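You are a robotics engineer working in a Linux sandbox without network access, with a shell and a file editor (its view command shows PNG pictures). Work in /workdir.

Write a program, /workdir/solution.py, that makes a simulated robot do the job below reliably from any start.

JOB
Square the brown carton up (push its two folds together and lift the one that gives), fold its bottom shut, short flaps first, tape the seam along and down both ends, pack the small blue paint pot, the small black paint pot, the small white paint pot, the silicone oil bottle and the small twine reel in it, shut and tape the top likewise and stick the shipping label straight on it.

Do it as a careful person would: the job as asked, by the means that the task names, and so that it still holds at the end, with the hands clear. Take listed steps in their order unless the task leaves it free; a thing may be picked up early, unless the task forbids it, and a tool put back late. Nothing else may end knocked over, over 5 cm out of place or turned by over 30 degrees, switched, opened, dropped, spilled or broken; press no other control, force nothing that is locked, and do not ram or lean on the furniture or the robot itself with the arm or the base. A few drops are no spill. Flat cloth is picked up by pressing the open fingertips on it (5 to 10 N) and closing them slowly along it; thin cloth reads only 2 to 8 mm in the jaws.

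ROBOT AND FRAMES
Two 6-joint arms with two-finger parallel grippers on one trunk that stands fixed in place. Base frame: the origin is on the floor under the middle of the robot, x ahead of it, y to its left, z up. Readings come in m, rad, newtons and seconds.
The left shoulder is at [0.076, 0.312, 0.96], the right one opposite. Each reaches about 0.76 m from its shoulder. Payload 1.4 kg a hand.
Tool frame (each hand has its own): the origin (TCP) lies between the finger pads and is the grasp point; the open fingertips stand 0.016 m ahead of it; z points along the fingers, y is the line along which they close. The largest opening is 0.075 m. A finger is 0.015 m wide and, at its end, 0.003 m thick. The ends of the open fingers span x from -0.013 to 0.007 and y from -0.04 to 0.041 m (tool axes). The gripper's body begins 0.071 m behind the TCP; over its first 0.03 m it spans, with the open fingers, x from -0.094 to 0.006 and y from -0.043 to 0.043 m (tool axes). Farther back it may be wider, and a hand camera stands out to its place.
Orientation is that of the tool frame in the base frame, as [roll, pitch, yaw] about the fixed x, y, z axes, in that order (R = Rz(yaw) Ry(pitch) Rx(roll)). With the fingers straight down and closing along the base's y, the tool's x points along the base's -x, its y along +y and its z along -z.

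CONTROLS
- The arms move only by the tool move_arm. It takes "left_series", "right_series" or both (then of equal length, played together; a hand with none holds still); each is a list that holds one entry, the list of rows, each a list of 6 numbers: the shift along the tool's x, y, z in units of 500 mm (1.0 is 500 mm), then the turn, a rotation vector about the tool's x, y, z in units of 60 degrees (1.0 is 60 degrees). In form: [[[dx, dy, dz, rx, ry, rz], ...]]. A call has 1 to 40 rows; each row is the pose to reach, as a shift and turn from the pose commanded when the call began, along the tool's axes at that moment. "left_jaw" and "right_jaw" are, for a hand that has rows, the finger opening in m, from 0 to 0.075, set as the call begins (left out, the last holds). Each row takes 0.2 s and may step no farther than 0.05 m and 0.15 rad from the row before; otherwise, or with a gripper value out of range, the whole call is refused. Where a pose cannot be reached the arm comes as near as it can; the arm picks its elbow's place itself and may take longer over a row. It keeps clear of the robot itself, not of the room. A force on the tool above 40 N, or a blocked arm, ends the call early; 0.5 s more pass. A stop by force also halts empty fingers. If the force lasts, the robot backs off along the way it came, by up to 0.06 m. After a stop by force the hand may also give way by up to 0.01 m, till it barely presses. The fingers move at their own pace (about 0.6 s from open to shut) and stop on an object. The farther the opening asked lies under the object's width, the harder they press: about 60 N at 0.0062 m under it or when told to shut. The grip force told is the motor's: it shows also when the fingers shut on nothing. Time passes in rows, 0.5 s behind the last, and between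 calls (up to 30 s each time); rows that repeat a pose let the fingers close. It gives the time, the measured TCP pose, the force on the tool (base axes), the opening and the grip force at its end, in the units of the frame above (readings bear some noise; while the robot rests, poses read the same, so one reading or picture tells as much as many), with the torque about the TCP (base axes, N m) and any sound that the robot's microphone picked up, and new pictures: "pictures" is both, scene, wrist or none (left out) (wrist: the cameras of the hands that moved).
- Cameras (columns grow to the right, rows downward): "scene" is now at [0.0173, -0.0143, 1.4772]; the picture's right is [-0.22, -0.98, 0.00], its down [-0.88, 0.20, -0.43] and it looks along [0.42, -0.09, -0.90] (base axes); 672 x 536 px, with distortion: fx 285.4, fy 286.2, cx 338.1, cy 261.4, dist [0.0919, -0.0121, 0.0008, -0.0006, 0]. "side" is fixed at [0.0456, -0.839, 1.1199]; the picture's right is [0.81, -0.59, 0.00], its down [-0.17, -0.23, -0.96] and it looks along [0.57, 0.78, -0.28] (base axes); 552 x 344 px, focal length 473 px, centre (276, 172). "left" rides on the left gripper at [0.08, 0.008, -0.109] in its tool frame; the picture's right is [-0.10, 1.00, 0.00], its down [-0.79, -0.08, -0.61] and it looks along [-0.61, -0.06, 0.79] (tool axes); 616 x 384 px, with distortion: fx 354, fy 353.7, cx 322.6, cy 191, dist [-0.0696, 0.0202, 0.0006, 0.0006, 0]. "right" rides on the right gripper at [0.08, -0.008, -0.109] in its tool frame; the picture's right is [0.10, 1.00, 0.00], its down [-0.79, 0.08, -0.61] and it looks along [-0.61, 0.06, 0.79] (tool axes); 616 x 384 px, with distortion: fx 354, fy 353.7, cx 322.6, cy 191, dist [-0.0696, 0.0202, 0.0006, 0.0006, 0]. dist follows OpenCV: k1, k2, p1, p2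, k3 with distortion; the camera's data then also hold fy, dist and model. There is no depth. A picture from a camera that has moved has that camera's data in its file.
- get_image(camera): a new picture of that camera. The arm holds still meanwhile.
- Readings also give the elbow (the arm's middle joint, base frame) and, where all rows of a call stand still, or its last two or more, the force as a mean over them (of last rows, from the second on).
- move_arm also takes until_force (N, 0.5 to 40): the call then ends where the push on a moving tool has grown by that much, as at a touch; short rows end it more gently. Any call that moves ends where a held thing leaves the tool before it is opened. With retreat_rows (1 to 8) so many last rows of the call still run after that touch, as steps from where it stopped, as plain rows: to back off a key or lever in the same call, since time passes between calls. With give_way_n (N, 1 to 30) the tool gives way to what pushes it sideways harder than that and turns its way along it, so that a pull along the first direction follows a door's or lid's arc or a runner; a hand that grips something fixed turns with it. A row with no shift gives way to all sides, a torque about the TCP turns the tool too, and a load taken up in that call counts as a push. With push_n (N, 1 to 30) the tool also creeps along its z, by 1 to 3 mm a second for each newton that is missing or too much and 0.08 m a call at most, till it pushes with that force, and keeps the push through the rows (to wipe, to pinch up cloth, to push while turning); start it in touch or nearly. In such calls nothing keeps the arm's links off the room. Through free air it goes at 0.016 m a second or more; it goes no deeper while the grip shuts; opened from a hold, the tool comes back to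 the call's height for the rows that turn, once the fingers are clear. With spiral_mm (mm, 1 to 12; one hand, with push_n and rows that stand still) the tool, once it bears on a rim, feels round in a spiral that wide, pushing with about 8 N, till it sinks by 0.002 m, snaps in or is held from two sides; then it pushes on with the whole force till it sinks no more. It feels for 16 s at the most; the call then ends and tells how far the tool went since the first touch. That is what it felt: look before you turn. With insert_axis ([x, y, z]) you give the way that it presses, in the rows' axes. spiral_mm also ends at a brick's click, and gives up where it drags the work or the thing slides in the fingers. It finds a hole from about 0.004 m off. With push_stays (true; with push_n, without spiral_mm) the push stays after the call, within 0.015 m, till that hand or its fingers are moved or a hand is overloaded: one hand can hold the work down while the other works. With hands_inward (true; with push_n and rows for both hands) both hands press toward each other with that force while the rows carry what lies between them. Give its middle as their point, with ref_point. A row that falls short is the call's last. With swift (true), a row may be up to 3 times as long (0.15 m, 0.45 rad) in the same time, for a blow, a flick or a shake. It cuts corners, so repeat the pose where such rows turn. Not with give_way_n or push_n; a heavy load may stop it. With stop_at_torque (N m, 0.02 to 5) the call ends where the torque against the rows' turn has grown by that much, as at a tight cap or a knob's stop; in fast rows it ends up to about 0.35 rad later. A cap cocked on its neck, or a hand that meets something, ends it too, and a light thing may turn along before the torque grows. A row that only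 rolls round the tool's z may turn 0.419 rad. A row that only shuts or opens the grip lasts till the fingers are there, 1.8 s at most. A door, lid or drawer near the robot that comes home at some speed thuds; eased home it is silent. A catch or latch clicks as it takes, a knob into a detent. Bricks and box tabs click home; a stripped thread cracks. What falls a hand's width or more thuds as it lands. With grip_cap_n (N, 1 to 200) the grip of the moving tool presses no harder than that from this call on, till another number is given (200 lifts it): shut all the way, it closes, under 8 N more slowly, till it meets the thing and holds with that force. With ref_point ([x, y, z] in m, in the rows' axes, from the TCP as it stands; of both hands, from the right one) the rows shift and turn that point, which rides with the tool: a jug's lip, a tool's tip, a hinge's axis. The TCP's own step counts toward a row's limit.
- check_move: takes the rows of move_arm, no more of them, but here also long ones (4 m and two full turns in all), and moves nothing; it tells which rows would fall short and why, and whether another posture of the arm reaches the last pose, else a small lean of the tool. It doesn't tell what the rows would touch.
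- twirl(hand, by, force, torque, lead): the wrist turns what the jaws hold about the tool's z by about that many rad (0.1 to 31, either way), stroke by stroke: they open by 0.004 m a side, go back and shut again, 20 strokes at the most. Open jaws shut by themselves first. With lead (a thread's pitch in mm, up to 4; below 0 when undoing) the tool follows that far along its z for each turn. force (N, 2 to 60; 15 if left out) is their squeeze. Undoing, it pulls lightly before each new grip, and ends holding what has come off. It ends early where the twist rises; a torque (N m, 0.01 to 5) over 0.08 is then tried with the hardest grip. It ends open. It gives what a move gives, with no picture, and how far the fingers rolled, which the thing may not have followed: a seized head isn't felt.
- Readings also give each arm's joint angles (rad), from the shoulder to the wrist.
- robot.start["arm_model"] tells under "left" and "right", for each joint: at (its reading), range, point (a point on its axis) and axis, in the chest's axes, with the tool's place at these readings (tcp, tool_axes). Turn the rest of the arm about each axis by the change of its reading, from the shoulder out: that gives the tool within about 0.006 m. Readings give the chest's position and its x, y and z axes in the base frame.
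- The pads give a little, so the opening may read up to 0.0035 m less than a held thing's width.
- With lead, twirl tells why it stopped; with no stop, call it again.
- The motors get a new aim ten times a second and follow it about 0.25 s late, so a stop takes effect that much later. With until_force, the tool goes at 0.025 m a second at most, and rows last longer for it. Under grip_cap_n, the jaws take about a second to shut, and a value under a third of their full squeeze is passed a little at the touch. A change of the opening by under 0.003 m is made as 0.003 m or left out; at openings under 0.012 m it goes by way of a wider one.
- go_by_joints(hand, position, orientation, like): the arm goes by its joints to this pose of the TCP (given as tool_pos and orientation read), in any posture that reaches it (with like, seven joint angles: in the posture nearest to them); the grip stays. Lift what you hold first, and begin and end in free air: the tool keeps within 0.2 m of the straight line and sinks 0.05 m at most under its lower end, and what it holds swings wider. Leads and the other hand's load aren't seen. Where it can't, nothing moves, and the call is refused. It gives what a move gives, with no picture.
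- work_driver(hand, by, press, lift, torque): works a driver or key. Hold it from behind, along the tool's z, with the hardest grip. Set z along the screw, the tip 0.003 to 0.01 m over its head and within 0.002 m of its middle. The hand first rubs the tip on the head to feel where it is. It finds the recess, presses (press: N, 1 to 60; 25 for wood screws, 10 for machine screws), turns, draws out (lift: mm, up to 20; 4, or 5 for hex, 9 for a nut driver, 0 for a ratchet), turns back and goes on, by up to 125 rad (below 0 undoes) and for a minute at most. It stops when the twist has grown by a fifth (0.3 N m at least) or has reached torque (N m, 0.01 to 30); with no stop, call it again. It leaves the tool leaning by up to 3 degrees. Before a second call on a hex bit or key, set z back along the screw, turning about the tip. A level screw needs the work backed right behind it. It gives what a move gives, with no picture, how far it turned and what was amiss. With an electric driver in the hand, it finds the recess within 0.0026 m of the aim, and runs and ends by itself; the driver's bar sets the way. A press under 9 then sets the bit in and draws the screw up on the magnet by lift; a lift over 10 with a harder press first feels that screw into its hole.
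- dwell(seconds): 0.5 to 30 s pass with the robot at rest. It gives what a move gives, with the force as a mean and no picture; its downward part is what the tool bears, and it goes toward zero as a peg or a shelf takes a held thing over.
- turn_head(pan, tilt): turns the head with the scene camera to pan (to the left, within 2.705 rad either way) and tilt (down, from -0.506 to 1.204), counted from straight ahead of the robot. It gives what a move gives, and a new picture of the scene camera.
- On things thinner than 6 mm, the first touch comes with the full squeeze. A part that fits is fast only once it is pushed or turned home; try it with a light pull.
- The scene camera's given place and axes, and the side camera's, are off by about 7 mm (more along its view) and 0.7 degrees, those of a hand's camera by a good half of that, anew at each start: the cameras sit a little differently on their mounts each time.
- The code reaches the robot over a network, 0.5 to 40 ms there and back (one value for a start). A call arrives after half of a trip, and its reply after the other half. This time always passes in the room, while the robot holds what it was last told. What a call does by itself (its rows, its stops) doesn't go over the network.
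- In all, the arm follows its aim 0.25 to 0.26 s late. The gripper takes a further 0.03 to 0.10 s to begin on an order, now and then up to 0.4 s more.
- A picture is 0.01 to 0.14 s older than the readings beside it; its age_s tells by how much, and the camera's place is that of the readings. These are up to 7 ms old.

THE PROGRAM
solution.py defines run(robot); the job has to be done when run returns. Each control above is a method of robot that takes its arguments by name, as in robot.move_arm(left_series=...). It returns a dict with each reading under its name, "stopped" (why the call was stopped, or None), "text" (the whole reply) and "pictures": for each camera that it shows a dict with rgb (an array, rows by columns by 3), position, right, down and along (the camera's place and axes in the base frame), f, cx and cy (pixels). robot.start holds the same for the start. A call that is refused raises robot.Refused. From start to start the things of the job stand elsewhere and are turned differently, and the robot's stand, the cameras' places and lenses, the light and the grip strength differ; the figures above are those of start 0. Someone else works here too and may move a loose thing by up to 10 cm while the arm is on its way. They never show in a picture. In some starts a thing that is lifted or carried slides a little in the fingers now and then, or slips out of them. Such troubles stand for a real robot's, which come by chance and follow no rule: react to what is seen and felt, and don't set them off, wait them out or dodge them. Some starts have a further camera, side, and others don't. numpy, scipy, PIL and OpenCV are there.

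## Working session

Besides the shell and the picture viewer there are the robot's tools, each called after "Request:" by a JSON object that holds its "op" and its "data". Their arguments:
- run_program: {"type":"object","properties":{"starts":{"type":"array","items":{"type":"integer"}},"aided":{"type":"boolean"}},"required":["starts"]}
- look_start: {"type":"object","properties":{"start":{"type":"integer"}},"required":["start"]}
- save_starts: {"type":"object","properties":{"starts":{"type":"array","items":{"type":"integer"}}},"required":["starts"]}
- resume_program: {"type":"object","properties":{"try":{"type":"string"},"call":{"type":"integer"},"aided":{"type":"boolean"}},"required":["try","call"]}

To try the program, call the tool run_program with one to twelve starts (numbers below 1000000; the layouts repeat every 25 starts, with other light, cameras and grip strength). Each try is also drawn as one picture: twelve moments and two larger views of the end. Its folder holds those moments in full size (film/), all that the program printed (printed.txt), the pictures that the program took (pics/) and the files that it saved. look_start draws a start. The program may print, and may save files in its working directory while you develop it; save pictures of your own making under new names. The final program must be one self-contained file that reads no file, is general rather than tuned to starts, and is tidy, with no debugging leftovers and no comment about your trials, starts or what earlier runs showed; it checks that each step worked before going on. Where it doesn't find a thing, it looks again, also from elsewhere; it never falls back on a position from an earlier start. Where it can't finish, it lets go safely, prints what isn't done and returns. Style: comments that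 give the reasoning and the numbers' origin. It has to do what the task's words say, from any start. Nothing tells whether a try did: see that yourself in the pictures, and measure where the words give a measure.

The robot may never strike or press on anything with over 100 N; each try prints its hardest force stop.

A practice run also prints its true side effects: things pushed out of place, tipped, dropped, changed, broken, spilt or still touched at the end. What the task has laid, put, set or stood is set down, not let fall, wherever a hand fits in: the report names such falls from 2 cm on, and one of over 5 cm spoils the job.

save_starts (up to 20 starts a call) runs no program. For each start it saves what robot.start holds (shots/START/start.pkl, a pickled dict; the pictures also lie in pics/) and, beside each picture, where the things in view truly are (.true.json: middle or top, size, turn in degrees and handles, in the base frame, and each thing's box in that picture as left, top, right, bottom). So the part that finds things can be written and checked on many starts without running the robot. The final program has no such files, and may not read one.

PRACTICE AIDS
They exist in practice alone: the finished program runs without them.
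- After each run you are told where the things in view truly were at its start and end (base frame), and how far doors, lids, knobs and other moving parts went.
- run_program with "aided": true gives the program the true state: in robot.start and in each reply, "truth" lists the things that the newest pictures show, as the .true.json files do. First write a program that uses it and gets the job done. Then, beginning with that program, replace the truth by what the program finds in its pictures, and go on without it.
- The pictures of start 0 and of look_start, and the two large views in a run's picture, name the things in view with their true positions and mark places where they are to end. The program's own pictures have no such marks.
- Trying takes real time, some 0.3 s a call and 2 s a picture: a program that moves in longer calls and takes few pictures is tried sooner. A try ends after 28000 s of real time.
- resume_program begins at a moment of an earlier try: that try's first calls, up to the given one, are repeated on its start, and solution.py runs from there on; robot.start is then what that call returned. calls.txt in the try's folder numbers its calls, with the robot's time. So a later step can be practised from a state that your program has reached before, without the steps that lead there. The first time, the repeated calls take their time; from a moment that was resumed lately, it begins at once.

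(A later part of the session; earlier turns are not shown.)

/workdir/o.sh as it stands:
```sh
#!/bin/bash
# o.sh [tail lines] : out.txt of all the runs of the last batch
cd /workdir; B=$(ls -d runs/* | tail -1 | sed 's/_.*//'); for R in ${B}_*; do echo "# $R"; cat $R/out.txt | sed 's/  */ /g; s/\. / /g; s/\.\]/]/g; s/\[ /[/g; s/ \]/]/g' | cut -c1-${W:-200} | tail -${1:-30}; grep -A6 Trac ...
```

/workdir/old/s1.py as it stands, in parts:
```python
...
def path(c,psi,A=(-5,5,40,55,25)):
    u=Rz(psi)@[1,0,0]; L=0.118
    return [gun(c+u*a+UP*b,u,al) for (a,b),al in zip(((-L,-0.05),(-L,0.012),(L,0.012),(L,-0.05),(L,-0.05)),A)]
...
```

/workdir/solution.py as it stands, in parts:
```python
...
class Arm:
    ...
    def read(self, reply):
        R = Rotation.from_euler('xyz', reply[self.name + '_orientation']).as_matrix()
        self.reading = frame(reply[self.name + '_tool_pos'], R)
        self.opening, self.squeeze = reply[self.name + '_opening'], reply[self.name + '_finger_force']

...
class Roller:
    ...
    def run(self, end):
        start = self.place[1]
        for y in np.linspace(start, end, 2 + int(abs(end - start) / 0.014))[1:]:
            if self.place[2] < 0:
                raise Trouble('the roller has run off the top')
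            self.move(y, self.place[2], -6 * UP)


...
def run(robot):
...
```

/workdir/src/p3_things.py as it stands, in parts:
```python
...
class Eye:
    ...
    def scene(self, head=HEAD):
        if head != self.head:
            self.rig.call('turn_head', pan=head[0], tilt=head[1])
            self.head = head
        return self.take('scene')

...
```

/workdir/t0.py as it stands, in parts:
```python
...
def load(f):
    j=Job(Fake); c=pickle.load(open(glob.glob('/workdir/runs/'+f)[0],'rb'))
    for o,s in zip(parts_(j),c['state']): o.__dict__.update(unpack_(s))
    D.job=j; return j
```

```bash
cd /workdir && cat src/p2_picture.py; cat dry.py | head -70
```

```text
from p1_arm import *  #dev

# ---------------------------------------------------------------------------------------------
# Pictures
#
# A thing is modelled as a list of parts, each the corners of a convex solid and a colour; later
# parts cover earlier ones, and a part whose colour is None may look anyhow.
# It is found by sliding its drawing over the picture, and measured by
# fitting the drawing's outlines to the colour edges.
# ---------------------------------------------------------------------------------------------

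# Colours are told by (log red/green, log green/blue, log brightness), less the bench's values in
# the same camera. That takes out the camera's colour cast and the light; shade only changes the last.
CARD_TINT = np.array([0.09, 0.115])


def ramp(value, none, full):
    return ((value - none) / (full - none)).clip(0, 1).astype(np.float32)


def card_share(rg, gb, light):
    brown = (rg * CARD_TINT[0] + gb * CARD_TINT[1]) / (CARD_TINT @ CARD_TINT)
    aside = (rg * CARD_TINT[1] - gb * CARD_TINT[0]) / (CARD_TINT @ CARD_TINT)
    return ramp(brown, 0.19, 0.81) * ramp(np.abs(aside) / (0.25 + 0.2 * np.abs(brown)), 2, 1)


def band(value, low, high, soft):
    return ramp(value, low - soft, low) * ramp(value, high + soft, high)


# Typical tones: red (0.9, 0), tape (0.3, 0.55), yellow (0.1, 1.1), blue (-0.4, -0.9), white and
# black (-0.1, -0.2), the mat (-0.22, -0.3). Each ramp lies halfway to the colours next to it.
COLOURS = {
    'card': card_share,
    'bench': lambda rg, gb, light: band(rg, -0.025, 0.05, 0.03) * band(gb, -0.04, 0.07, 0.04),
    'buff': lambda rg, gb, light: band(rg, -0.03, 0.15, 0.15) * band(gb, 0.03, 0.2, 0.2),
    'red': lambda rg, gb, light: ramp(rg, 0.3, 0.65) * ramp(gb, 0.45, 0.2),
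    'tape': lambda rg, gb, light: band(rg, 0.18, 0.45, 0.12) * ramp(gb, 0.17, 0.4),
    'yellow': lambda rg, gb, light: ramp(rg, 0.45, 0.3) * ramp(gb, 0.2, 0.7),
    'blue': lambda rg, gb, light: ramp(gb, -0.4, -0.68),
    'white': lambda rg, gb, light: (band(rg, -0.14, -0.03, 0.07) * ramp(gb, -0.05, -0.13)
                                    * ramp(light, -0.55, 0.0)),
    'black': lambda rg, gb, light: (band(rg, -0.17, 0.0, 0.08) * band(gb, -0.35, -0.08, 0.15)
                                    * ramp(light, -0.6, -1.1)),
}


class Picture:
    """A picture without distortion, with its camera's pose and what is hidden in it."""

    def __init__(self, shot):
        self.focal = np.array([shot['f'], shot.get('fy', shot['f'])])
        self.centre = np.array([shot['cx'], shot['cy']])
        self.told = self.pose = frame(shot['position'], axes(shot['along'], shot['right']))
        rgb = np.asarray(shot['rgb'], np.uint8)
        self.shape = rows, columns = rgb.shape[:2]
        lens = np.r_[np.c_[np.diag(self.focal), self.centre], [UP]]
        u, v = cv2.initUndistortRectifyMap(lens, np.array(shot.get('dist', [0] * 5), float), None, lens,
                                           (columns, rows), cv2.CV_32FC1)
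        rgb = cv2.remap(rgb, u, v, cv2.INTER_CUBIC, borderMode=cv2.BORDER_REPLICATE)
        self.rgb = rgb  #dev
        self.hidden = (u < 2) | (v < 2) | (u > columns - 3) | (v > rows - 3)
        self.hidden[[0, -1]] = self.hidden[:, [0, -1]] = True
        logs = np.log(cv2.GaussianBlur(rgb.astype(np.float32), (0, 0), 0.6) + 4)
        self.tones = np.dstack([logs[..., :2] - logs[..., 1:], logs.mean(2)])
        self.bench, self.layers = ZERO, {}

    def layer(self, colour):
        """For each pixel how much of it has this colour, from 0 to 1."""
        if colour not in self.layers:
            self.layers[colour] = COLOURS[colour](*np.moveaxis(self.tones - self.bench, 2, 0))
        return self.layers[colour]

    def project(self, points, pose=None):
        seen = app(inv(self.pose if pose is None else pose), points)
        return self.centre + self.focal * seen[..., :2] / seen[..., 2:].clip(0.01)

    def scale(self, parts):
        """Pixels to the metre at the parts."""
        middle = np.concatenate([points for points, _ in parts]).mean(0)
        return self.focal[0] / np.linalg.norm(middle - self.pose[:3, 3])

    @staticmethod
    def at(image, pixels):
        """The image's values at these (column, row) places, interpolated."""
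        return map_coordinates(image, [pixels[..., 1], pixels[..., 0]], float, order=1, mode='nearest')

    def draw(self, solids):
        """For each pixel the number of the last solid that covers it, counted from 1."""
        canvas = np.zeros(self.shape, np.uint8)
        for number, points in enumerate(solids, 1):
            hull = cv2.convexHull((self.project(points).clip(-4000, 4000) * 16).astype(np.int32))
            cv2.fillConvexPoly(canvas, hull, number, shift=4)
        return canvas

    def masks(self, parts):
        """For each colour the pixels in which the parts show it, and the pixels that tell nothing."""
        canvas = self.draw([points for points, _ in parts])
        colours = ['background'] + [colour for _, colour in parts]
        masks = {colour: np.array([c == colour for c in colours])[canvas] for colour in colours[1:]}
        return masks, masks.pop(None, np.zeros(self.shape, bool))

    def hide(self, solids):
        self.hidden |= self.draw(solids) > 0

    def tones_at(self, points):
        """The tones at those of the points that are in view and well lit."""
        pixels = self.project(points)
        pixels = pixels[self.at(self.hidden, pixels) == 0].round().astype(int)
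        tones = self.tones[pixels[:, 1], pixels[:, 0]]
        return tones[tones[:, 2] > 4.3]

    def best_shift(self, parts, shifts):
        """Of these shifts of the parts, the one that covers most of their colours, and its score.

        A rim round the parts counts against them where their colours go on beyond the outline.
        """
        masks, unknown = self.masks(parts)
        masks = {colour: mask.astype(np.uint8) for colour, mask in masks.items() if mask.any()}
        if not masks:
            return shifts[0], 0.0
        rims = {colour: (cv2.dilate(mask, np.ones((11, 11))) - mask) * ~unknown for colour, mask in masks.items()}
        x, y, width, height = cv2.boundingRect(sum(masks.values()) + sum(rims.values()))
        middle = np.concatenate([points for points, _ in parts]).mean(0)
        places = self.project(middle + shifts) - self.project(middle) + [x + width // 2, y + height // 2]
        scores = np.zeros(len(shifts))
        for colour, mask in masks.items():
            kernel = (mask / mask.sum() - 0.7 * rims[colour] / (rims[colour].sum() + 1))[y:y + height, x:x + width]
            seen = np.where(self.hidden, np.float32(0.25), self.layer(colour))
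            scores += self.at(cv2.filter2D(seen, -1, kernel, borderType=cv2.BORDER_CONSTANT), places)
        return shifts[scores.argmax()], scores.max() / len(masks)

    def edges(self, parts, reach):
        """Pairs points on the parts' outlines with the colour edges within reach (m) of them.

        Returns the points as weights on the parts' corners, the outline's normals, the edges'
        pixels, and how many points were in view.
        """
        corners = np.concatenate([points for points, _ in parts])
        pixels, (masks, unknown) = self.project(corners), self.masks(parts)
        hidden = self.hidden | unknown
        reach = int(np.clip(reach * self.scale(parts), 3, 50))
        width = max(2, reach // 4)
        offsets = np.arange(-reach - width, reach + width + 1)
        found, in_view, first = [(np.zeros((0, len(corners))), np.zeros((0, 2)), np.zeros((0, 2)))], 0, 0
        drawn = {colour: cv2.GaussianBlur(mask.astype(np.float32), (0, 0), 1) for colour, mask in masks.items()}
        for points, colour in parts:
            hull = cv2.convexHull(pixels[first:first + len(points)].astype(np.float32), returnPoints=False)
            begin, end = first + hull[:, 0], first + np.roll(hull[:, 0], -1)
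            first += len(points)
            if colour is None:
                continue
            # One point to about 6 mm of outline.
            counts = np.ceil(np.linalg.norm(corners[end] - corners[begin], axis=1) / 0.006).astype(int)
            along = np.concatenate([(np.arange(n) + 0.5) / n for n in counts])[:, None]
            begin, end = np.repeat(begin, counts), np.repeat(end, counts)
            weights = np.eye(len(corners))[begin] * (1 - along) + np.eye(len(corners))[end] * along
            spots, normals = self.project(weights @ corners), (pixels[end] - pixels[begin])[:, ::-1] * [1, -1]
            normals /= np.linalg.norm(normals, axis=1, keepdims=True) + 1e-9
            inside, on, outside = (self.at(drawn[colour], spots + k * normals) for k in (-2, 0, 2))
            free = (inside - outside > 0.6) & (on < 0.85) & (self.at(hidden, spots + 3 * normals) == 0)
            free &= self.at(hidden, spots - 2 * normals) == 0
            if not free.any():
                continue
            weights, spots, normals = weights[free], spots[free], normals[free]
            in_view += len(spots)
            lines = spots[:, None] + normals[:, None] * offsets[:, None]
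            step = np.array([[1.0] * width + [0.0] + [-1.0] * width]) / width
            drop = cv2.filter2D(self.at(self.layer(colour), lines), -1, step)
            drop *= cv2.filter2D(self.at(self.hidden, lines), -1, np.ones_like(step)) < 0.5
            # Of two edges the nearer one is preferred; a parabola gives the place between pixels.
            drop = (drop * (1 - 0.3 * (offsets / reach) ** 2))[:, width:-width]
            peak = drop.argmax(1).clip(1, 2 * reach - 1)
            before, top, after = (drop[np.arange(len(peak)), peak + k] for k in (-1, 0, 1))
            good = (top > 0.4) & (np.minimum(before, after) > 0) & (np.maximum(before, after) <= top)
            shift = peak - reach + 0.5 * (before - after) / np.minimum(before - 2 * top + after, -1e-6)
            found.append((weights[good], normals[good], (spots + normals * shift[:, None])[good]))
        return [np.concatenate(column) for column in zip(*found)] + [in_view]


def fit(pictures, model, spread, reaches, cameras=None):
    """Fits model(x), a list of parts, to the pictures, with x held near 0 by its spread.

    With cameras(x) the pictures' poses are fitted too. Returns x, its standard deviations, and
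    the share of the visible outline that has an edge within 2 pixels or 2 mm.
    """
    spread = np.asarray(spread, float)
    x = np.zeros(len(spread))

    def poses(x):
        return cameras(x) if cameras else [picture.pose for picture in pictures]

    def errors(x):
        corners = np.concatenate([points for points, _ in model(x)])
        return np.concatenate([((picture.project(weights @ corners, pose) - pixels) * normals).sum(1)
                               for picture, pose, (weights, normals, pixels, _)
                               in zip(pictures, poses(x), edges)])

    for reach in reaches:
        edges = [picture.edges(model(x), reach) for picture in pictures]
        # Errors beyond about a fifth of the reach (500 pixels to the metre) count less and less.
        tolerance = max(100 * reach, 0.8)
        for _ in range(3):
            error = errors(x)
            slopes = np.array([(errors(x + d) - error) * 1e3 for d in np.diag(spread * 1e-3)]).T
            weighted = slopes.T * 0.25 / tolerance ** 2 / (1 + (error / tolerance) ** 2) ** 2
            doubt = np.linalg.inv(weighted @ slopes + np.eye(len(x)))
            x = x - spread * (doubt @ (weighted @ error + x / spread))
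        for picture, pose in zip(pictures, poses(x)):
            picture.pose = pose
    near = max(2, 0.002 * min(picture.scale(model(x)) for picture in pictures))
    in_view = sum(found[3] for found in edges)
    return x, spread * np.sqrt(np.diag(doubt)), (np.abs(errors(x)) < near).sum() / max(in_view, 8)


def bench_tones(pictures, on_card=None):
    """The bench's tones in one camera's pictures.

    They lie a known step from the carton's, which are read at the points on_card. Without such
    points they are the commonest tones that have that brown beside them.
    """
    places = np.mgrid[0.38:0.7:0.006, -0.7:0.4:0.006].reshape(2, -1).T
    tones = np.concatenate([picture.tones_at(np.c_[places, np.full(len(places), TABLE)]) for picture in pictures])
    if on_card is None:
        bins = np.arange(-0.15, 0.6, 0.005)
        count = cv2.GaussianBlur(np.histogram2d(tones[:, 0], tones[:, 1], [bins, bins])[0], (0, 0), 2.5)
        i, j = (CARD_TINT / 0.005).round().astype(int)
        both = count[:-i, :-j] + np.minimum(count[i:, j:], 2 * count[:-i, :-j])
        tint = bins[list(np.unravel_index(both.argmax(), both.shape))] + 0.0025
    else:
        tint = np.median(np.concatenate([picture.tones_at(on_card) for picture in pictures]), axis=0)[:2] - CARD_TINT
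    near = np.linalg.norm(tones[:, :2] - tint, axis=1) < 0.04
    return np.median(tones[near], axis=0) if near.any() else ZERO
"""dry run on the 25 layouts: ideal arms, things are where they are expected"""
import sys,pickle,os,traceback; sys.path.insert(0,'/workdir/src')
import numpy as np,lay
L=pickle.load(open('/workdir/layouts.pkl','rb')); src=open('/workdir/solution.py').read(); S={'__name__':'sol'}; exec(compile(src,'solution.py','exec'),S); globals().update({k:v for k,v in S.items() if k[0]!='_'})
S['check']=S['check_held']=S['trace']=lambda *a,**k:None
class Fake:
    class Refused(Exception): pass
    def __init__(s,n): s.start=pickle.load(open(f'/workdir/shots/{n}/start.pkl','rb'))
def send(self,rows,jaw,options):
    for arm,Q in rows.items():
        tools=Posture(arm.side,Q).tools; arm.sent=tools[-1]; q=arm.ordered; arm.reading=Posture(arm.side,q).tools[0]
        if jaw is not None: arm.opening=jaw
        Q=angles_for(arm.side,tools); Q=Q-arm.__dict__.get("ahead",0); fr=[f for f in traceback.extract_stack() if f.filename=='solution.py']; where=[f'{f.name}:{f.lineno}' for f in fr if f.name not in('play','go','lead','travel','grip')][-1]
        skip=('carton','handle','gun',*ITEMS) if 'gun' in where else ('carton',*([job.item] if getattr(job,'item',0) else []))
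        c=arm.room(Q,job.clutter(*skip),arm.opening,behind=0).min(); o=arm.room(Q,[],arm.opening,arm.other.balls()).min()
        if job.carton and any(f.name=='travel' for f in fr):
            cc=arm.room(Q,job.carton.plates(job.carton.pose,job.carton.square,*job.carton.flaps),arm.opening).min()
            if cc<0.008: warn.setdefault(where+' carton',[]).append(round(cc*1000))
        if c<0.005: warn.setdefault(where+' room',[]).append(round(c*1000))
        elif o<-0.0: warn.setdefault(where+' other',[]).append(round(o*1000))
Rig.send=send
_target=Arm.target
def target(self,pose,push=ZERO,part=TIP,lag=0.0):
    q=_target(self,pose,push,part,lag); a=np.degrees(np.linalg.norm(turn_between(pose,self.posture(q-lag-self.give(self.solve(pose)[0].clip(LOW,HIGH),push,part)).tools[0])))
    self.ahead=self.give(self.solve(pose)[0].clip(LOW,HIGH),push,part)
    if a>8:
        where=[f'{f.name}:{f.lineno}' for f in traceback.extract_stack() if f.filename=='solution.py' and f.name not in('play','go','lead','travel','grip','<listcomp>','<dictcomp>')][-1]; warn.setdefault(where+' lean',[]).append(-round(a))
    return q
Arm.target=target; Arm.lag=lambda s,*a:np.zeros(6); Arm.angles=property(lambda s:s.ordered-s.give(s.ordered))
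def grip(self,jaw,force=None):
    f=traceback.extract_stack()[-2].name; self.squeeze=3; self.opening=jaw or (0.021 if 'gun' in f else job.item.held if getattr(job,'item',0) else 0.007 if 'crease' in f else 0.003); return self.opening
Arm.grip=grip
Workplace.track=lambda self,what,model,pose,turns=(0,),shape=(),*a,**k:Sighting([None],pose,np.array(shape,float),ZERO,1,1)
Workplace.see_gun_in_hand=lambda s:None; Workplace.feel_gun=lambda s:None
def climb(self,z):
    for zz in (z,-0.02,0.0155): self.move(-0.119,zz,np.array([0,4.,0]))
    self.move(-0.1,0.0155,-6*UP); return -0.119
Roller.climb=climb
def move(self,y,z,push):
    pose=self.pose(self.carton,y,z,np.interp(y,[-0.11,-0.05,0.04],[0,2,15]))@self.grip; self.arm.target(pose,self.carton.pose[:3,:3]@push,self.part); self.arm.go(pose)
Roller.move=move
Standing.raised_flaps=lambda s,p:s.flaps
for n in map(int,sys.argv[1:]):
    o=L[n]; job=Job(Fake(n)); warn={}; p=Picture.__new__(Picture); p.__dict__.update(o['pic'].__dict__); p.layers={'bench':np.ones(p.shape,np.float32)}; job.eye.scene=lambda *a:p; job.eye.take=lambda *a:p
    job.edge=o['edge']; job.lying=o['flat']; job.feeder=o['feeder']; job.items=dict(zip(ITEMS,o['items']))
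    job.gun=job.gun_home=frame([job.edge+0.14,min(a[:,1].min() for a,_ in flat_carton(job.lying))-0.14,0.769],Rz(-6))
    print('#',n,end=' ')
    if os.path.exists('/workdir/dryhook.py'): exec(open('/workdir/dryhook.py').read())
    for name,step in job.steps()[1:]:
        try: step()
        except Trouble as e: print('  FAILED',name,e,[f'{f.name}:{f.lineno}' for f in traceback.extract_tb(e.__traceback__)][1:]); break
    print('   ',{k:min(v) for k,v in warn.items()})
```

```bash
cd /workdir && W=700 ./o.sh 60 | grep -v "see carton.* e $\|see carton.* e [a-z]" | cut -c1-900; ls runs/084_start0 | grep -v "^o0\|^see" ; tail -12 runs/084_start0/printed.txt
```

```text
# runs/084_start0
resumed /workdir/runs/083_start0/ck0287.pkl
== 287 t390 (0s) tape the first half of the bottom seam
 ck 287
 291 see carton [0.442 -0.222] -5 [89 50 95 40 95] 0.98 0.88 0.7 e [-2 11] bb=42 fb=45 lb=93 rb=95 ft=2 lw=88
 300 held l [8 65 195] o44 F[-3 1 5] bb=88 fb=89 lb=93 rb=95 ft=3 lw=88 c[0.362 -0.222 0.869] t90
 301 see carton [0.44 -0.222] -4 [90 90 90 90 90] 0.98 0.81 0.7 e [0 10] bb=88 fb=89 lb=93 rb=95 ft=3 lw=88
 302 see tape gun [0.279 -0.749] 0 0.99 0.79 1.8 e 
 304 UNSURE tape gun [0.28 -0.752] 0 0.52 0.68 0.4 e [9 5 0] 1 
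 305 see tape gun [0.279 -0.749] 0 0.99 0.76 1.9 e [8 8 0] 1 
 316 held [-3 -0 -2] [-0 -7.4 -0.4] 0.6 roller moved [26 -3 5] ('e', array([14., 11., 0]), array([5., 9., -1]))
(0 -2 -123 -59) (0 -3 -122 -61) (0 -3 -122 -61) (0 3 -122 -48) (0 4 -121 -39) (0 3 -121 -29) (0 3 -120 -19) (0 2 -119 -14) (0 1 -118 -6) (0 3 -116 -1) (0 3 -115 5) (0 5 -114 12) (0 2 -109 17) (-1 -4 -109 14) (-1 -4 -109 15) (-1 -6 -63 18) (-1 -1 -56 20) (-1 4 -55 21) 338 corner l [12 73 193] o44 F[0 0 6] r [18 -79 407] o22 F[-0 -2 5] bb=90 fb=90 lb=93 rb=95 lw=89 c[0.363 -0.213 0.869] t90
(-1 6 -56 22) (-1 6 -54 22) (-1 4 -36 23) (-1 3 -16 22) (-1 2 -5 23) (-1 1 15 23) (-1 2 23 23) (-1 1 33 23) 349 laid r [21 63 406] o22 F[-0 -2 6] bb=90 fb=90 lb=94 rb=95 lw=89 c[0.363 -0.213 0.869] t90
 heard 350 snap
 heard 6 1
== 358 t486 (72s) turn the carton round for the rest of the bottom seam
 ck 358
 364 see carton [0.441 -0.211] -6 [92 89 90 88 90] 1.00 0.69 0.9 e [-0 11] bb=90 fb=90 lb=94 rb=95 ft=2 lw=89
 368 wrung l [-56 -69 157] o0 F[-3 9 -0] r [25 90 147] o0 F[2 -7 0] bb=90 fb=90 lb=94 rb=95 bt=1 lw=89 c[0.509 -0.166 0.87] t89
 376 see carton [0.48 -0.229] -107 [89 87 90 86 90] 0.93 0.72 1.1 e [-3 12] bb=90 fb=90 lb=93 rb=95
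 380 wrung l [-42 -109 154] o0 F[-2 5 -0] r [11 118 147] o0 F[0 -4 -1] bb=90 fb=90 lb=93 rb=95 lw=89 c[0.54 -0.244 0.87] t90
== 384 t551 (106s) tape the second half of the bottom seam
 ck 384
 388 see carton [0.46 -0.225] -3 [91 86 90 80 90] 1.00 0.81 0.7 e [-1 12] bb=90 fb=90 lb=93 rb=95 lw=89
 394 held l [8 64 196] o44 F[2 -2 8] bb=90 fb=90 lb=93 rb=95 bt=2 c[0.54 -0.243 0.869] t90
 395 see carton [0.46 -0.225] -3 [91 90 90 90 90] 0.97 0.79 0.7 e [-1 12] bb=90 fb=90 lb=93 rb=95 bt=2 lw=89
 396 see tape gun [0.282 -0.759] 1 0.99 0.78 1.8 e 
 398 UNSURE tape gun [0.282 -0.762] 1 0.52 0.68 0.4 e [8 5 0] 1 
 399 see tape gun [0.282 -0.759] 1 0.99 0.75 1.8 e [8 8 0] 1 
 410 held [-3 -0 -2] [0 -0.1 -0.6] 0.63 roller moved [-1 -2 3] ('e', array([9., 12., -2]), array([4., 9., -2]))
(0 -5 -126 -62) (0 -3 -125 -62) (0 -3 -125 -61) (0 8 -125 -43) (0 5 -124 -37) (0 1 -123 -29) (0 -1 -123 -21) (0 1 -122 -11) (0 3 -121 -2) (0 2 -119 1) (0 2 -117 7) (0 2 -111 13) (-1 1 -111 13) (-1 1 -111 14) (-1 -4 -69 15) (-1 1 -60 18) (-1 4 -59 20) 431 corner l [9 69 195] o44 F[0 -1 6] r [20 -84 407] o22 F[-0 -1 6] bb=90 fb=90 lb=93 rb=95 bt=1 lw=89
(-1 5 -61 20) (-1 2 -59 20) (-1 4 -43 21) (-1 3 -24 21) (-1 3 -11 21) (-1 3 0 21) (-1 1 13 21) (-1 1 27 21) (-1 1 35 21) 443 laid r [20 64 408] o22 F[-2 -2 6] bb=91 fb=90 lb=93 rb=95 bt=1 lw=89
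 heard 444 snap
 heard 8 1
== 452 t642 (179s) turn the carton over
 ck 452
 flip [0.141 0.029] [0.28 0.063]
 457 see carton [0.463 -0.22] -2 [91 90 90 88 90] 0.97 0.83 0.6 e [-1 11] bb=90 lb=93 rb=95 lw=89
 461 flip 0 l [-14 115 111] o0 F[-1 9 -0] r [-31 -115 98] o0 F[-2 -9 0] bb=90 fb=90 lb=93 rb=95 lw=89 c[0.548 -0.243 0.87] t90
 463 flip 1 l [-12 118 130] o0 F[1 8 -2] r [-31 -112 129] o0 F[-1 -7 -2] bb=90 lb=93 rb=95 lw=89 c[0.552 -0.241 0.869] t77
 465 flip 2 l [-14 121 160] o0 F[1 6 -2] r [-29 -110 169] o0 F[-0 -6 -1] bb=90 fb=90 lb=92 rb=94 lw=89 c[0.321 -0.208 0.855] t83
 467 flip 3 l [-47 120 157] o0 F[0 9 -2] r [-54 -110 178] o0 F[-2 -6 -0] bb=90 fb=90 lb=92 rb=94 lw=89 c[0.331 -0.221 0.788] t49
 469 flip 4 l [-46 118 154] o0 F[0 11 2] r [-62 -114 143] o0 F[-2 -8 1] bb=90 fb=90 lb=92 rb=93 lw=89 c[0.357 -0.225 0.775] t41
 471 flip 5 l [-2 119 140] o0 F[-0 9 -1] r [-22 -113 130] o0 F[-2 -7 1] bb=90 lb=92 rb=93 lw=89 c[0.367 -0.227 0.785] t60
 473 flip 6 l [39 115 100] o0 F[-2 10 1] r [17 -114 93] o0 F[-2 -8 5] bb=90 lb=92 rb=93 lw=89 c[0.356 -0.204 0.792] t90
== 477 t676 (204s) DONE
calls.txt
ck0287.pkl
ck0358.pkl
ck0384.pkl
ck0452.pkl
film
film.png
out.txt
pics
printed.txt
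solution.py
```

```bash
cd /workdir && ls runs/084_start0/pics | tail -30 | tr '\n' ' '; ls runs/084_start0/film; python - <<'E'
import cv2,glob,numpy as np
R='runs/084_start0/pics/'
F=sorted(glob.glob(R+'*scene.png'),key=lambda s:int(s.split('/')[-1].split('_')[0])); S=sorted(glob.glob(R+'*side.png'),key=lambda s:int(s.split('/')[-1].split('_')[0]))
print([f.split('/')[-1] for f in F]); print([f.split('/')[-1] for f in S])
E
```

```text
454_right.json 454_right.png 475_side.json 475_side.png 488_side.json 488_side.png 497_scene.json 497_scene.png 498_scene.json 498_scene.png 499_scene.json 499_scene.png 502_scene.json 502_scene.png 506_side.json 506_side.png 508_side.json 508_side.png 510_side.json 510_side.png 512_side.json 512_side.png 514_side.json 514_side.png 516_side.json 516_side.png 518_side.json 518_side.png 522_scene.json 522_scene.png 00_337s.png
01_390s.png
02_397s.png
03_410s.png
04_475s.png
05_486s.png
06_533s.png
07_551s.png
08_563s.png
09_615s.png
10_642s.png
11_677s.png
['329_scene.png', '330_scene.png', '331_scene.png', '333_scene.png', '343_scene.png', '344_scene.png', '347_scene.png', '357_scene.png', '402_scene.png', '403_scene.png', '404_scene.png', '408_scene.png', '416_scene.png', '417_scene.png', '420_scene.png', '428_scene.png', '429_scene.png', '430_scene.png', '432_scene.png', '439_scene.png', '440_scene.png', '443_scene.png', '453_scene.png', '497_scene.png', '498_scene.png', '499_scene.png', '502_scene.png', '522_scene.png']
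['342_side.png', '380_side.png', '392_side.png', '412_side.png', '424_side.png', '438_side.png', '475_side.png', '488_side.png', '506_side.png', '508_side.png', '510_side.png', '512_side.png', '514_side.png', '516_side.png', '518_side.png']
```

```bash
cd /workdir && python - <<'E'
import cv2,glob,numpy as np
R='runs/084_start0/pics/'
def c(n,x0,y0,x1,y1,s): return cv2.resize(cv2.imread(R+n)[y0:y1,x0:x1],None,fx=s,fy=s,interpolation=cv2.INTER_CUBIC)
a=[c(f'{n}_scene.png',250,150,430,290,2.4) for n in (408,502)]
b=[c(f'{n}_side.png',200,100,380,240,2.4) for n in (412,438)]
cv2.imwrite('v/m.png',np.vstack([np.hstack(a),np.hstack(b)]))
E
```

```text
(no output)
```

View /workdir/v/m.png

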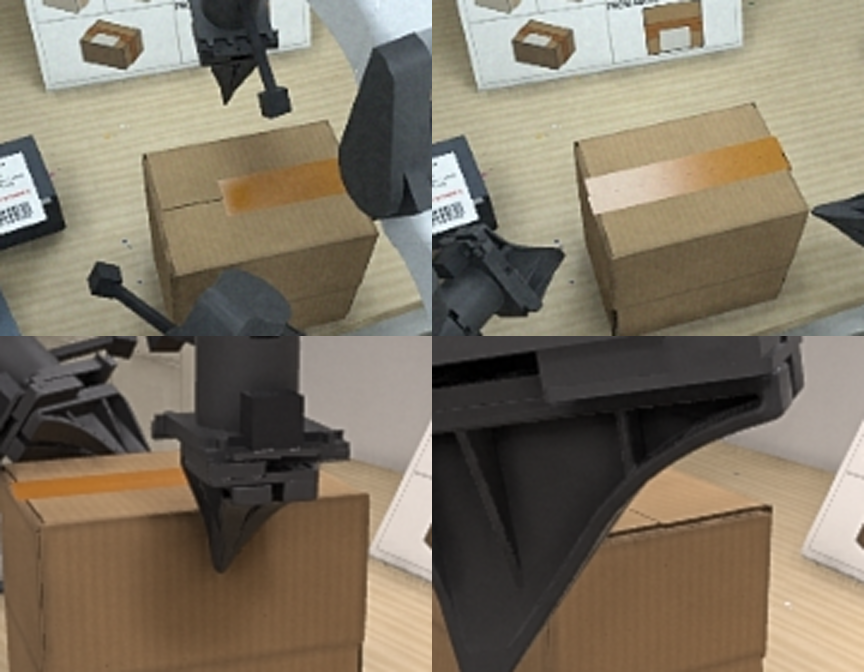

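```bash
cd /workdir && python - <<'E'
import cv2,glob,numpy as np
R='runs/084_start0/pics/'
def c(n,x0,y0,x1,y1,s): return cv2.resize(cv2.imread(R+n)[y0:y1,x0:x1],None,fx=s,fy=s,interpolation=cv2.INTER_CUBIC)
b=[c(f'{n}_side.png',150,60,400,300,1.3) for n in (392,424,488,506,512,518)]
cv2.imwrite('v/m.png',np.vstack([np.hstack(b[:3]),np.hstack(b[3:])]))
E
```

```text
(no output)
```

View /workdir/v/m.png

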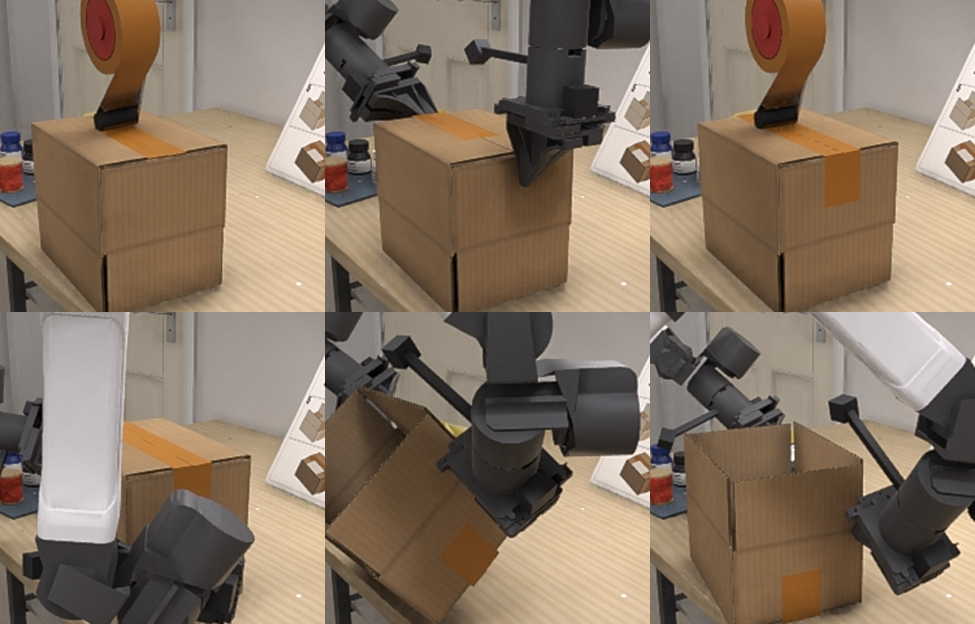

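```bash
cd /workdir && f=$(ls runs/048*/solution.py); grep -n "^def \|^class " $f | tail -12; python - <<'E'
import re,glob
s=open(glob.glob('/workdir/runs/048*/solution.py')[0]).read()
i=s.rfind('def run('); j=max(s.rfind('\ndef ',0,i-5),0); print(s[i:][:3800])
E
python - <<'E'
import pickle,numpy as np
np.set_printoptions(precision=2,suppress=True,linewidth=200)
L=pickle.load(open('/workdir/layouts.pkl','rb'))
for n in range(25):
    o=L[n]; print(n,'e%.2f'%o['edge'],'feed',o['feeder'][:2,3],*['(%d %d)'%tuple(M[:2,3]*100) for M in o['items']],'r',*['%d'%(100*np.hypot(M[0,3]-0.06,M[1,3]+0.3)) for M in o['items']])
E
```

```text
3:def run(robot):
def run(robot):
    sys.stdout=open('out.txt','w',buffering=1)
    b=Bot(robot); restore(b); H=0.101
    C=ctruth(b,'top'); cb=[stand_box(C,0.18),GUNBOX,ITEMS15[1]]
    park={L:T([0.3,0.42,0.98],aim(0,20)),R_:T([0.33,-0.45,0.98],aim(0,20))}
    for h in HANDS: travel(b,h,park[h],cb+ITEMS15[:1])
    b.head(-0.1,1.0); P=items(b); spot=np.array([0.40,0.0,0])
    slots=[(0.045,-0.078,12),(-0.045,-0.078,-12),(0.045,-0.008,12),(-0.045,-0.008,-12),(0,-0.043,0)]
    for n,(x,y,ty) in zip(ITEMS,slots):
        p=P.pop(n); others=cb+[box(T(v),[0.046,0.046,TALL[k]]) for k,v in P.items()]; me=lambda:[box(T([p[0],p[1],0.77]),[0.046,0.046,0.07])]
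        if radius(R_,p)>0.52:
            M=T(top_of(p,n,0.005),aim(heading(L,p),20)); take(b,L,M,others+me())
            N=T(top_of(spot,n,0.011),aim(heading(L,spot),20)); travel(b,L,moved(N,UP*0.04),others,load=LOAD,margin=0.02); servo(b,L,[moved(N,UP*0.015),N]); b.grip(L,0.07); b.line(L,above(L,N,0.07)); travel(b,L,park[L],others)
            p=items(b)[n]
        R=max((upright(a,8,t) for a in (-90,-70,-50) for t in (0,4,8,12)),key=lambda R:min(ik(R_,T(top_of(p,n),R))[1],0.1)+0.1*R[2,1]*-np.sign(R[2,1]))
        take(b,R_,T(top_of(p,n),R),others+me())
        C=ctruth(b,'top'); R=C[:3,:3]@upright(-90,10,ty); d=TALL[n]-0.004
        N=T(app(C,[x,y,0.009+0.022*abs(np.sin(np.radians(ty)))])-C[:3,:3]@upright(-90,0,ty)[:,2]*d,R)
        V=T(app(C,[0,min(y,-0.035),N[2,3]-0.74]),C[:3,:3]@upright(-90,10,0))
        way=[above(R_,V,0.18),above(R_,V,0.12),above(R_,V,0.07),above(R_,blend(V,N,0.7),0.035),N]
        clear(b,R_,way,0.05,plates(C,H,dict(left=0,right=0,near=0,far=0)),n)
        travel(b,R_,way[0],[stand_box(C,0.18)]+others[1:],load=LOAD,margin=0.015); servo(b,R_,way[1:]+[N],cap=5); b.look('right'); b.look('side')
        b.grip(R_,WIDE[n]+0.012); b.line(R_,*way[-2::-1],v=0.02); b.look('right'); travel(b,R_,park[R_],cb); items(b)
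    ctruth(b,'top')
Traceback (most recent call last):
  File "<stdin>", line 3, in <module>
ModuleNotFoundError: No module named 'p2_picture'
```

```bash
cd /workdir && PYTHONPATH=src python - <<'E'
import pickle,numpy as np
np.set_printoptions(precision=2,suppress=True,linewidth=200)
L=pickle.load(open('/workdir/layouts.pkl','rb'))
for n in range(25):
    o=L[n]; print(n,'e%d'%(o['edge']*100),'f(%d %d) %d'%(*(o['feeder'][:2,3]*100),np.degrees(np.arctan2(o['feeder'][1,0],o['feeder'][0,0]))),*['(%d %d)'%tuple(M[:2,3]*100) for M in o['items']],'r',*['%d'%(100*np.hypot(M[0,3]-0.06,M[1,3]+0.3)) for M in o['items']])
E
python - <<'E'
import cv2,numpy as np
I=[cv2.imread(f'/workdir/shots/{n}/pics/000_scene.png') for n in (0,2,9,19)]
cv2.imwrite('/workdir/v/m.png',np.vstack([np.hstack([i[60:400,40:560] for i in I[:2]]),np.hstack([i[60:400,40:560] for i in I[2:]])]))
E
```

```text
Traceback (most recent call last):
  File "<stdin>", line 3, in <module>
  File "/workdir/src/p2_picture.py", line 1, in <module>
    from p1_arm import *  #dev
    ^^^^^^^^^^^^^^^^^^^^
  File "/workdir/src/p1_arm.py", line 9, in <module>
    import cv2
ModuleNotFoundError: No module named 'cv2'
```

View /workdir/v/m.png

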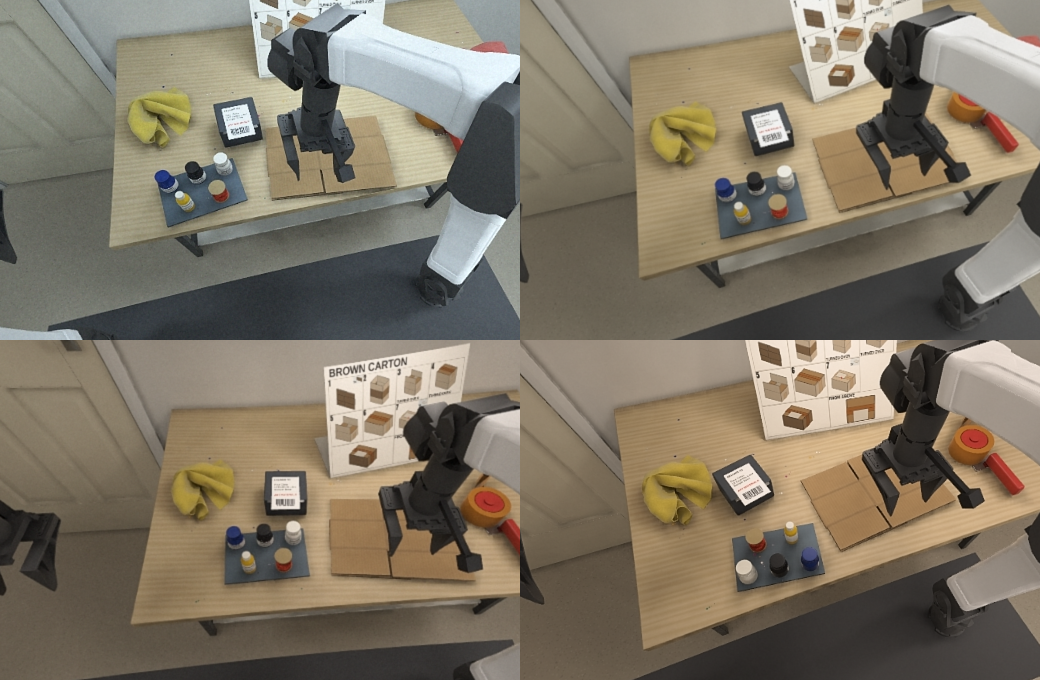

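```bash
cd /workdir && python - <<'E'
import sys; sys.path.insert(0,'src')
import pickle,numpy as np
L=pickle.load(open('/workdir/layouts.pkl','rb'))
for n in range(25):
    o=L[n]; print(n,'e%d'%(o['edge']*100),'f(%d %d) %d'%(*(o['feeder'][:2,3]*100),np.degrees(np.arctan2(o['feeder'][1,0],o['feeder'][0,0]))),*['%d,%d'%tuple(M[:2,3]*100) for M in o['items']],'r',*['%d'%(100*np.hypot(M[0,3]-0.06,M[1,3]+0.3)) for M in o['items']])
E
python - <<'E'
import re,glob
for r in ('069','070'):
    s=open(glob.glob(f'/workdir/runs/{r}*/solution.py')[0]).read()
    i=s.rfind('def run('); print(s[i:][:2600])
E
```

```text
0 e32 f(62 3) 3 48,25 49,17 51,10 42,12 41,20 r 69 64 60 55 61
1 e33 f(63 10) -8 41,7 40,15 38,23 47,21 48,12 r 51 56 62 65 60
2 e35 f(66 -6) 2 50,8 49,0 49,-7 41,-3 41,5 r 58 53 48 44 50
3 e22 f(53 -1) -7 43,11 41,3 38,-4 32,1 34,10 r 55 48 41 40 49
4 e27 f(59 8) 6 44,18 46,10 49,3 40,4 37,12 r 61 57 54 48 53
5 e29 f(62 5) -8 35,6 36,14 38,21 45,17 44,8 r 46 53 60 61 54
6 e23 f(54 12) -6 43,25 43,18 43,10 35,13 35,22 r 67 60 54 52 60
7 e29 f(62 0) -3 34,6 36,13 38,21 45,16 43,7 r 46 53 60 60 52
8 e23 f(57 16) -12 45,8 37,8 29,8 33,16 42,16 r 54 49 45 53 58
9 e27 f(59 -2) -4 49,11 49,4 49,-3 41,0 41,8 r 60 55 50 45 52
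10 e23 f(54 18) 0 41,27 41,19 41,11 33,15 33,24 r 67 60 54 52 60
11 e29 f(62 6) -5 35,6 43,6 50,6 47,-1 38,-1 r 46 51 57 50 43
12 e28 f(61 14) -16 50,2 42,2 35,2 38,10 47,10 r 55 49 43 52 57
13 e23 f(57 13) -10 43,24 44,16 45,8 37,11 35,19 r 65 60 55 51 58
14 e34 f(68 8) -16 47,7 45,15 42,22 51,22 54,13 r 56 59 63 68 64
15 e28 f(59 13) 0 38,9 36,17 34,24 43,23 45,14 r 51 56 61 65 59
16 e22 f(53 11) 4 39,25 40,17 41,9 33,11 32,20 r 64 58 53 49 56
17 e37 f(65 1) -5 44,-1 44,6 43,14 51,11 52,2 r 48 52 57 61 56
18 e34 f(64 8) 0 51,17 51,9 51,1 43,5 43,14 r 65 60 55 51 57
19 e24 f(56 -2) 15 30,-10 31,-2 32,5 40,0 39,-8 r 31 37 44 46 39
20 e23 f(52 0) 1 38,13 39,5 40,-2 32,0 31,8 r 54 48 44 39 46
21 e28 f(60 17) 25 42,31 44,24 46,16 37,17 35,26 r 71 66 61 57 63
22 e33 f(62 14) -2 42,8 42,16 43,24 51,21 50,12 r 53 59 65 68 61
23 e33 f(65 8) 0 51,17 51,9 51,1 43,5 43,14 r 65 60 55 51 57
24 e34 f(65 8) 0 51,17 51,9 51,1 43,5 43,14 r 65 60 55 51 57
def run(robot):
    sys.stdout=open('out.txt','w',buffering=1)
    b=Bot(robot); restore(b); H=0.101; end='top'
    C=T([0.446,-0.223,0.74],Rz(8)); boxes=[ITEMS15[1],stand_box(C,H),GUNBOX]
    RP=lambda x,y,z:tipat(app(C,[x,y,H+0.003+z]),C[:3,:3]@aim(40,20,90))
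    travel(b,R_,RP(0.02,-0.15,0.08),boxes,jaw=0.04)
    b.head(-0.1,0.95); t=lab(b); A=T(t['centre'],Rz(t['yaw']+90))
    R=A[:3,:3]@aim(0,78,90); P=lambda x,z=0:T(app(A,[x,0,z+0.015]),R)
    travel(b,L,P(-0.11,0.01),boxes,jaw=0.03,margin=0.015); servo(b,L,[P(-0.1)]*2)
    servo(b,L,[P(-0.075),P(-0.065),P(-0.065)]); b.look(L); b.grip(L,0,grip_cap_n=200); b.show(L); lab(b); b.look(L); b.look('side')
    for x,z in ((-0.07,0.015),(-0.09,0.04),(-0.15,0.08)):
        r=b.line(L,P(x,z),v=0.01); b.show(L,r.get('heard','')); lab(b)
    b.look('side'); b.look(L)
    Q=lambda y,z,t=70:tipat(app(C,[-0.022,y,H+0.003+z]),C[:3,:3]@aim(-90,t,90))
    b.line(L,T([0.42,0.05,0.95],aim(-45,72,90)),Q(0.05,0.11),v=0.02); b.head(-0.3,1.0); lab(b); b.look('side')
    for y,z in ((0.04,0.08),(0.04,0.06),(0.046,0.04),(0.05,0.025),(0.05,0.015)):
        servo(b,L,[Q(y,z)],cap=5); lab(b); b.look('side')
    b.look(L)

def run(robot):
    sys.stdout=open('out.txt','w',buffering=1)
    b=Bot(robot); restore(b); H=0.101; end='top'
    C=T([0.447,-0.224,0.74],Rz(8)); boxes=[ITEMS15[1],stand_box(C,H),GUNBOX]
    RP=lambda x,y,z,F=0:pressed(R_,tipat(app(C,[x,y,H+0.003+z]),C[:3,:3]@aim(90,15,0)),-UP*F,[0,0,0.016])
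    print(ik(R_,RP(-0.02,-0.02,0)),ik(R_,RP(-0.02,0.07,0)))
    travel(b,R_,RP(-0.02,-0.02,0.04),boxes,jaw=0.035,margin=0.015); servo(b,R_,[RP(-0.02,-0.02,0.02)]); r=b.line(R_,RP(-0.02,-0.02,0,7),v=0.01); b.show(R_,r.get('heard','')); lab(b); b.look('side')
    r=b.line(R_,RP(-0.02,0.01,0,7),v=0.006); b.show(R_,r.get('heard','')); lab(b); b.look('side')
    b.grip(L,0.006); lab(b); M=b.cmd[L]; b.look('side')
    for d in (0.015,0.03,0.06): r=b.line(L,moved(M,C[:3,1]*d+UP*d*0.2),v=0.005); b.show(L,r.get('heard','')); lab(b)
    b.look('side'); b.line(L,moved(M,[0,0.2,0.1]))
    r=b.line(R_,RP(-0.02,0.075,0,7),v=0.006); b.show(R_,r.get('heard','')); lab(b); b.look('side')
    r=b.line(R_,RP(-0.02,0.075,0.04),RP(0,-0.2,0.1)); print(lab(b)); b.look('side')
```

```bash
cd /workdir && cat runs/069*/out.txt runs/070*/out.txt | sed 's/  */ /g' | cut -c1-170 | head -50; python - <<'E'
import cv2,glob,numpy as np
def P(r,cam): return sorted(glob.glob(f'/workdir/runs/{r}*/pics/*{cam}.png'),key=lambda s:int(s.split('/')[-1].split('_')[0]))
l=P('069','left')[-4:]; s=P('069','side')[-3:]+P('070','side')[-6:]
print(l,len(s))
a=[cv2.resize(cv2.imread(f),(330,206)) for f in (l[0],l[2],l[3])]
b=[cv2.resize(cv2.imread(f)[120:270,160:400],(330,206),interpolation=cv2.INTER_CUBIC) for f in (s[0],s[2],s[3],s[5],s[6],s[8])]
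cv2.imwrite('/workdir/v/m.png',np.vstack([np.hstack(a),np.hstack(b[:3]),np.hstack(b[3:])]))
E
```

```text
NOT RESTORED
 label {'centre': [0.589, 0.14, 0.815], 'yaw': -90.0, 'tilt': 0}
 l off [ 1. -2. 1.] F [-0.5, 0.2, 0.7]
 l off [ 0. 1. -3.] F [0.1, -0.5, -0.2]
[8] t933.5 left p [0.527 0.14 0.839] err [ 3.5 -1.7 20.4] [-1.4 -4. 0. ] F [-1.6, -0.9, 1.9] o 0.0003 50.6 
 label {'centre': [0.59, 0.14, 0.82], 'yaw': -90.0, 'tilt': 0}
[9] t934.7 left p [0.522 0.142 0.848] err [2.7 1.7 3. ] [-0.2 -1.3 0.3] F [2.5, -0.4, -0.9] o 0.0003 51.2 
 label {'centre': [0.584, 0.143, 0.824], 'yaw': -90.0, 'tilt': 10}
[10] t936.0 left p [0.502 0.14 0.874] err [3.1 0.1 4.2] [-0.1 -1.3 -0.5] F [1.6, 0.1, -2.3] o 0.0003 50.6 
 label {'centre': [0.561, 0.141, 0.838], 'yaw': -91.0, 'tilt': 25}
[11] t938.1 left p [0.441 0.14 0.914] err [2.3 0.4 4.1] [-0. -1.3 -0.6] F [1.3, -0.9, -0.9] o 0.0003 51.8 
 label {'centre': [0.499, 0.141, 0.875], 'yaw': -91.0, 'tilt': 29}
 label {'centre': [0.425, -0.184, 0.918], 'yaw': -171.0, 'tilt': 38}
 l off [-5. 3. 2.] F [-1.2, 2.1, 1.5]
 label {'centre': [0.422, -0.195, 0.88], 'yaw': -172.0, 'tilt': 39}
 l off [-2. 2. 6.] F [0.0, -0.1, -0.1]
 label {'centre': [0.425, -0.202, 0.872], 'yaw': -172.0, 'tilt': 29}
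 l off [-1. -2. 11.] F [0.6, -0.7, 1.0]
 label {'centre': [0.425, -0.204, 0.864], 'yaw': -172.0, 'tilt': 19}
 l off [ 0. -1. 6.] F [1.1, -0.4, -0.8]
 label {'centre': [0.426, -0.199, 0.854], 'yaw': -172.0, 'tilt': 3}
 l off [ 1. -1. 15.] F [-1.8, 1.3, 2.8]
 label {'centre': [0.427, -0.2, 0.854], 'yaw': -172.0, 'tilt': 3}
restored from /workdir/runs/069_start15/log.pkl
(array([ 0.123, 0.468, 1.713, 0.965, 1.309, -1.588]), np.float64(0.471306443832721)) (array([ 0.36 , 0.484, 1.689, 0.91 , 1.315, -1.342]), np.float64(0.626173318717067))
 r off [-1. -2. 1.] F [1.6, 0.1, 1.1]
[3] t954.3 right p [ 0.425 -0.258 0.859] err [ 4.7 -2.4 16.1] [-0.5 -1.7 -0.3] F [-1.7, 0.5, 4.7] o 0.0347 0.0 
 label {'centre': [0.428, -0.2, 0.853], 'yaw': -172.0, 'tilt': 2}
[4] t955.8 right p [ 0.425 -0.249 0.858] err [ 8.7 -22.8 15.3] [-4.4 -2.1 -1.4] F [0.9, -2.3, 4.6] o 0.0347 0.1 
 label {'centre': [0.428, -0.2, 0.853], 'yaw': -172.0, 'tilt': 1}
 label {'centre': [0.428, -0.199, 0.851], 'yaw': -172.0, 'tilt': 0}
[6] t958.3 left p [ 0.418 -0.154 0.879] err [ 1.6 -9.4 22.4] [-2.7 -4. -1.2] F [0.2, -1.3, 0.1] o 0.0064 0.0 
 label {'centre': [0.428, -0.199, 0.85], 'yaw': -172.0, 'tilt': 0}
[7] t959.6 left p [ 0.416 -0.138 0.879] err [ 1.4 -8. 19. ] [-2.2 -3.6 -0.9] F [0.7, -1.2, 0.2] o 0.0064 0.1 
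 label {'centre': [0.428, -0.198, 0.845], 'yaw': -172.0, 'tilt': 0}
[8] t961.6 left p [ 0.41 -0.102 0.868] err [-0.1 -1.9 2.4] [-0.1 -1.3 0. ] F [0.0, -0.1, -0.3] o 0.0067 0.1 
 label {'centre': [0.428, -0.198, 0.845], 'yaw': -172.0, 'tilt': 0}
 SHORT left row 5 (row 5: joint 6 at its end (1 is at the shoulder); short by 0.025 m and 0.017 rad)
[10] t965.8 right p [ 0.415 -0.19 0.858] err [ 7.6 -26. 15.5] [-5.2 -2.1 -1.4] F [-1.4, -4.8, 6.8] o 0.035 0.4 
 label {'centre': [0.421, -0.143, 0.845], 'yaw': -174.0, 'tilt': 0}
 SHORT right row 10 (row 10: joint 4 at its end (1 is at the shoulder); short by 0.025 m and 0.017 rad)
 label {'centre': [0.421, -0.143, 0.845], 'yaw': -174.0, 'tilt': 0}
{'name': 'shipping label', 'centre': [0.421, -0.143, 0.845], 'size': [0.076, 0.114, 0.0], 'yaw': -174.0, 'tilt': 0, 'foot_top_z': [0.845, 0.846]}
['/workdir/runs/069_start15/pics/1024_left.png', '/workdir/runs/069_start15/pics/1027_left.png', '/workdir/runs/069_start15/pics/1036_left.png', '/workdir/runs/069_start15/pics/1056_left.png'] 9
```

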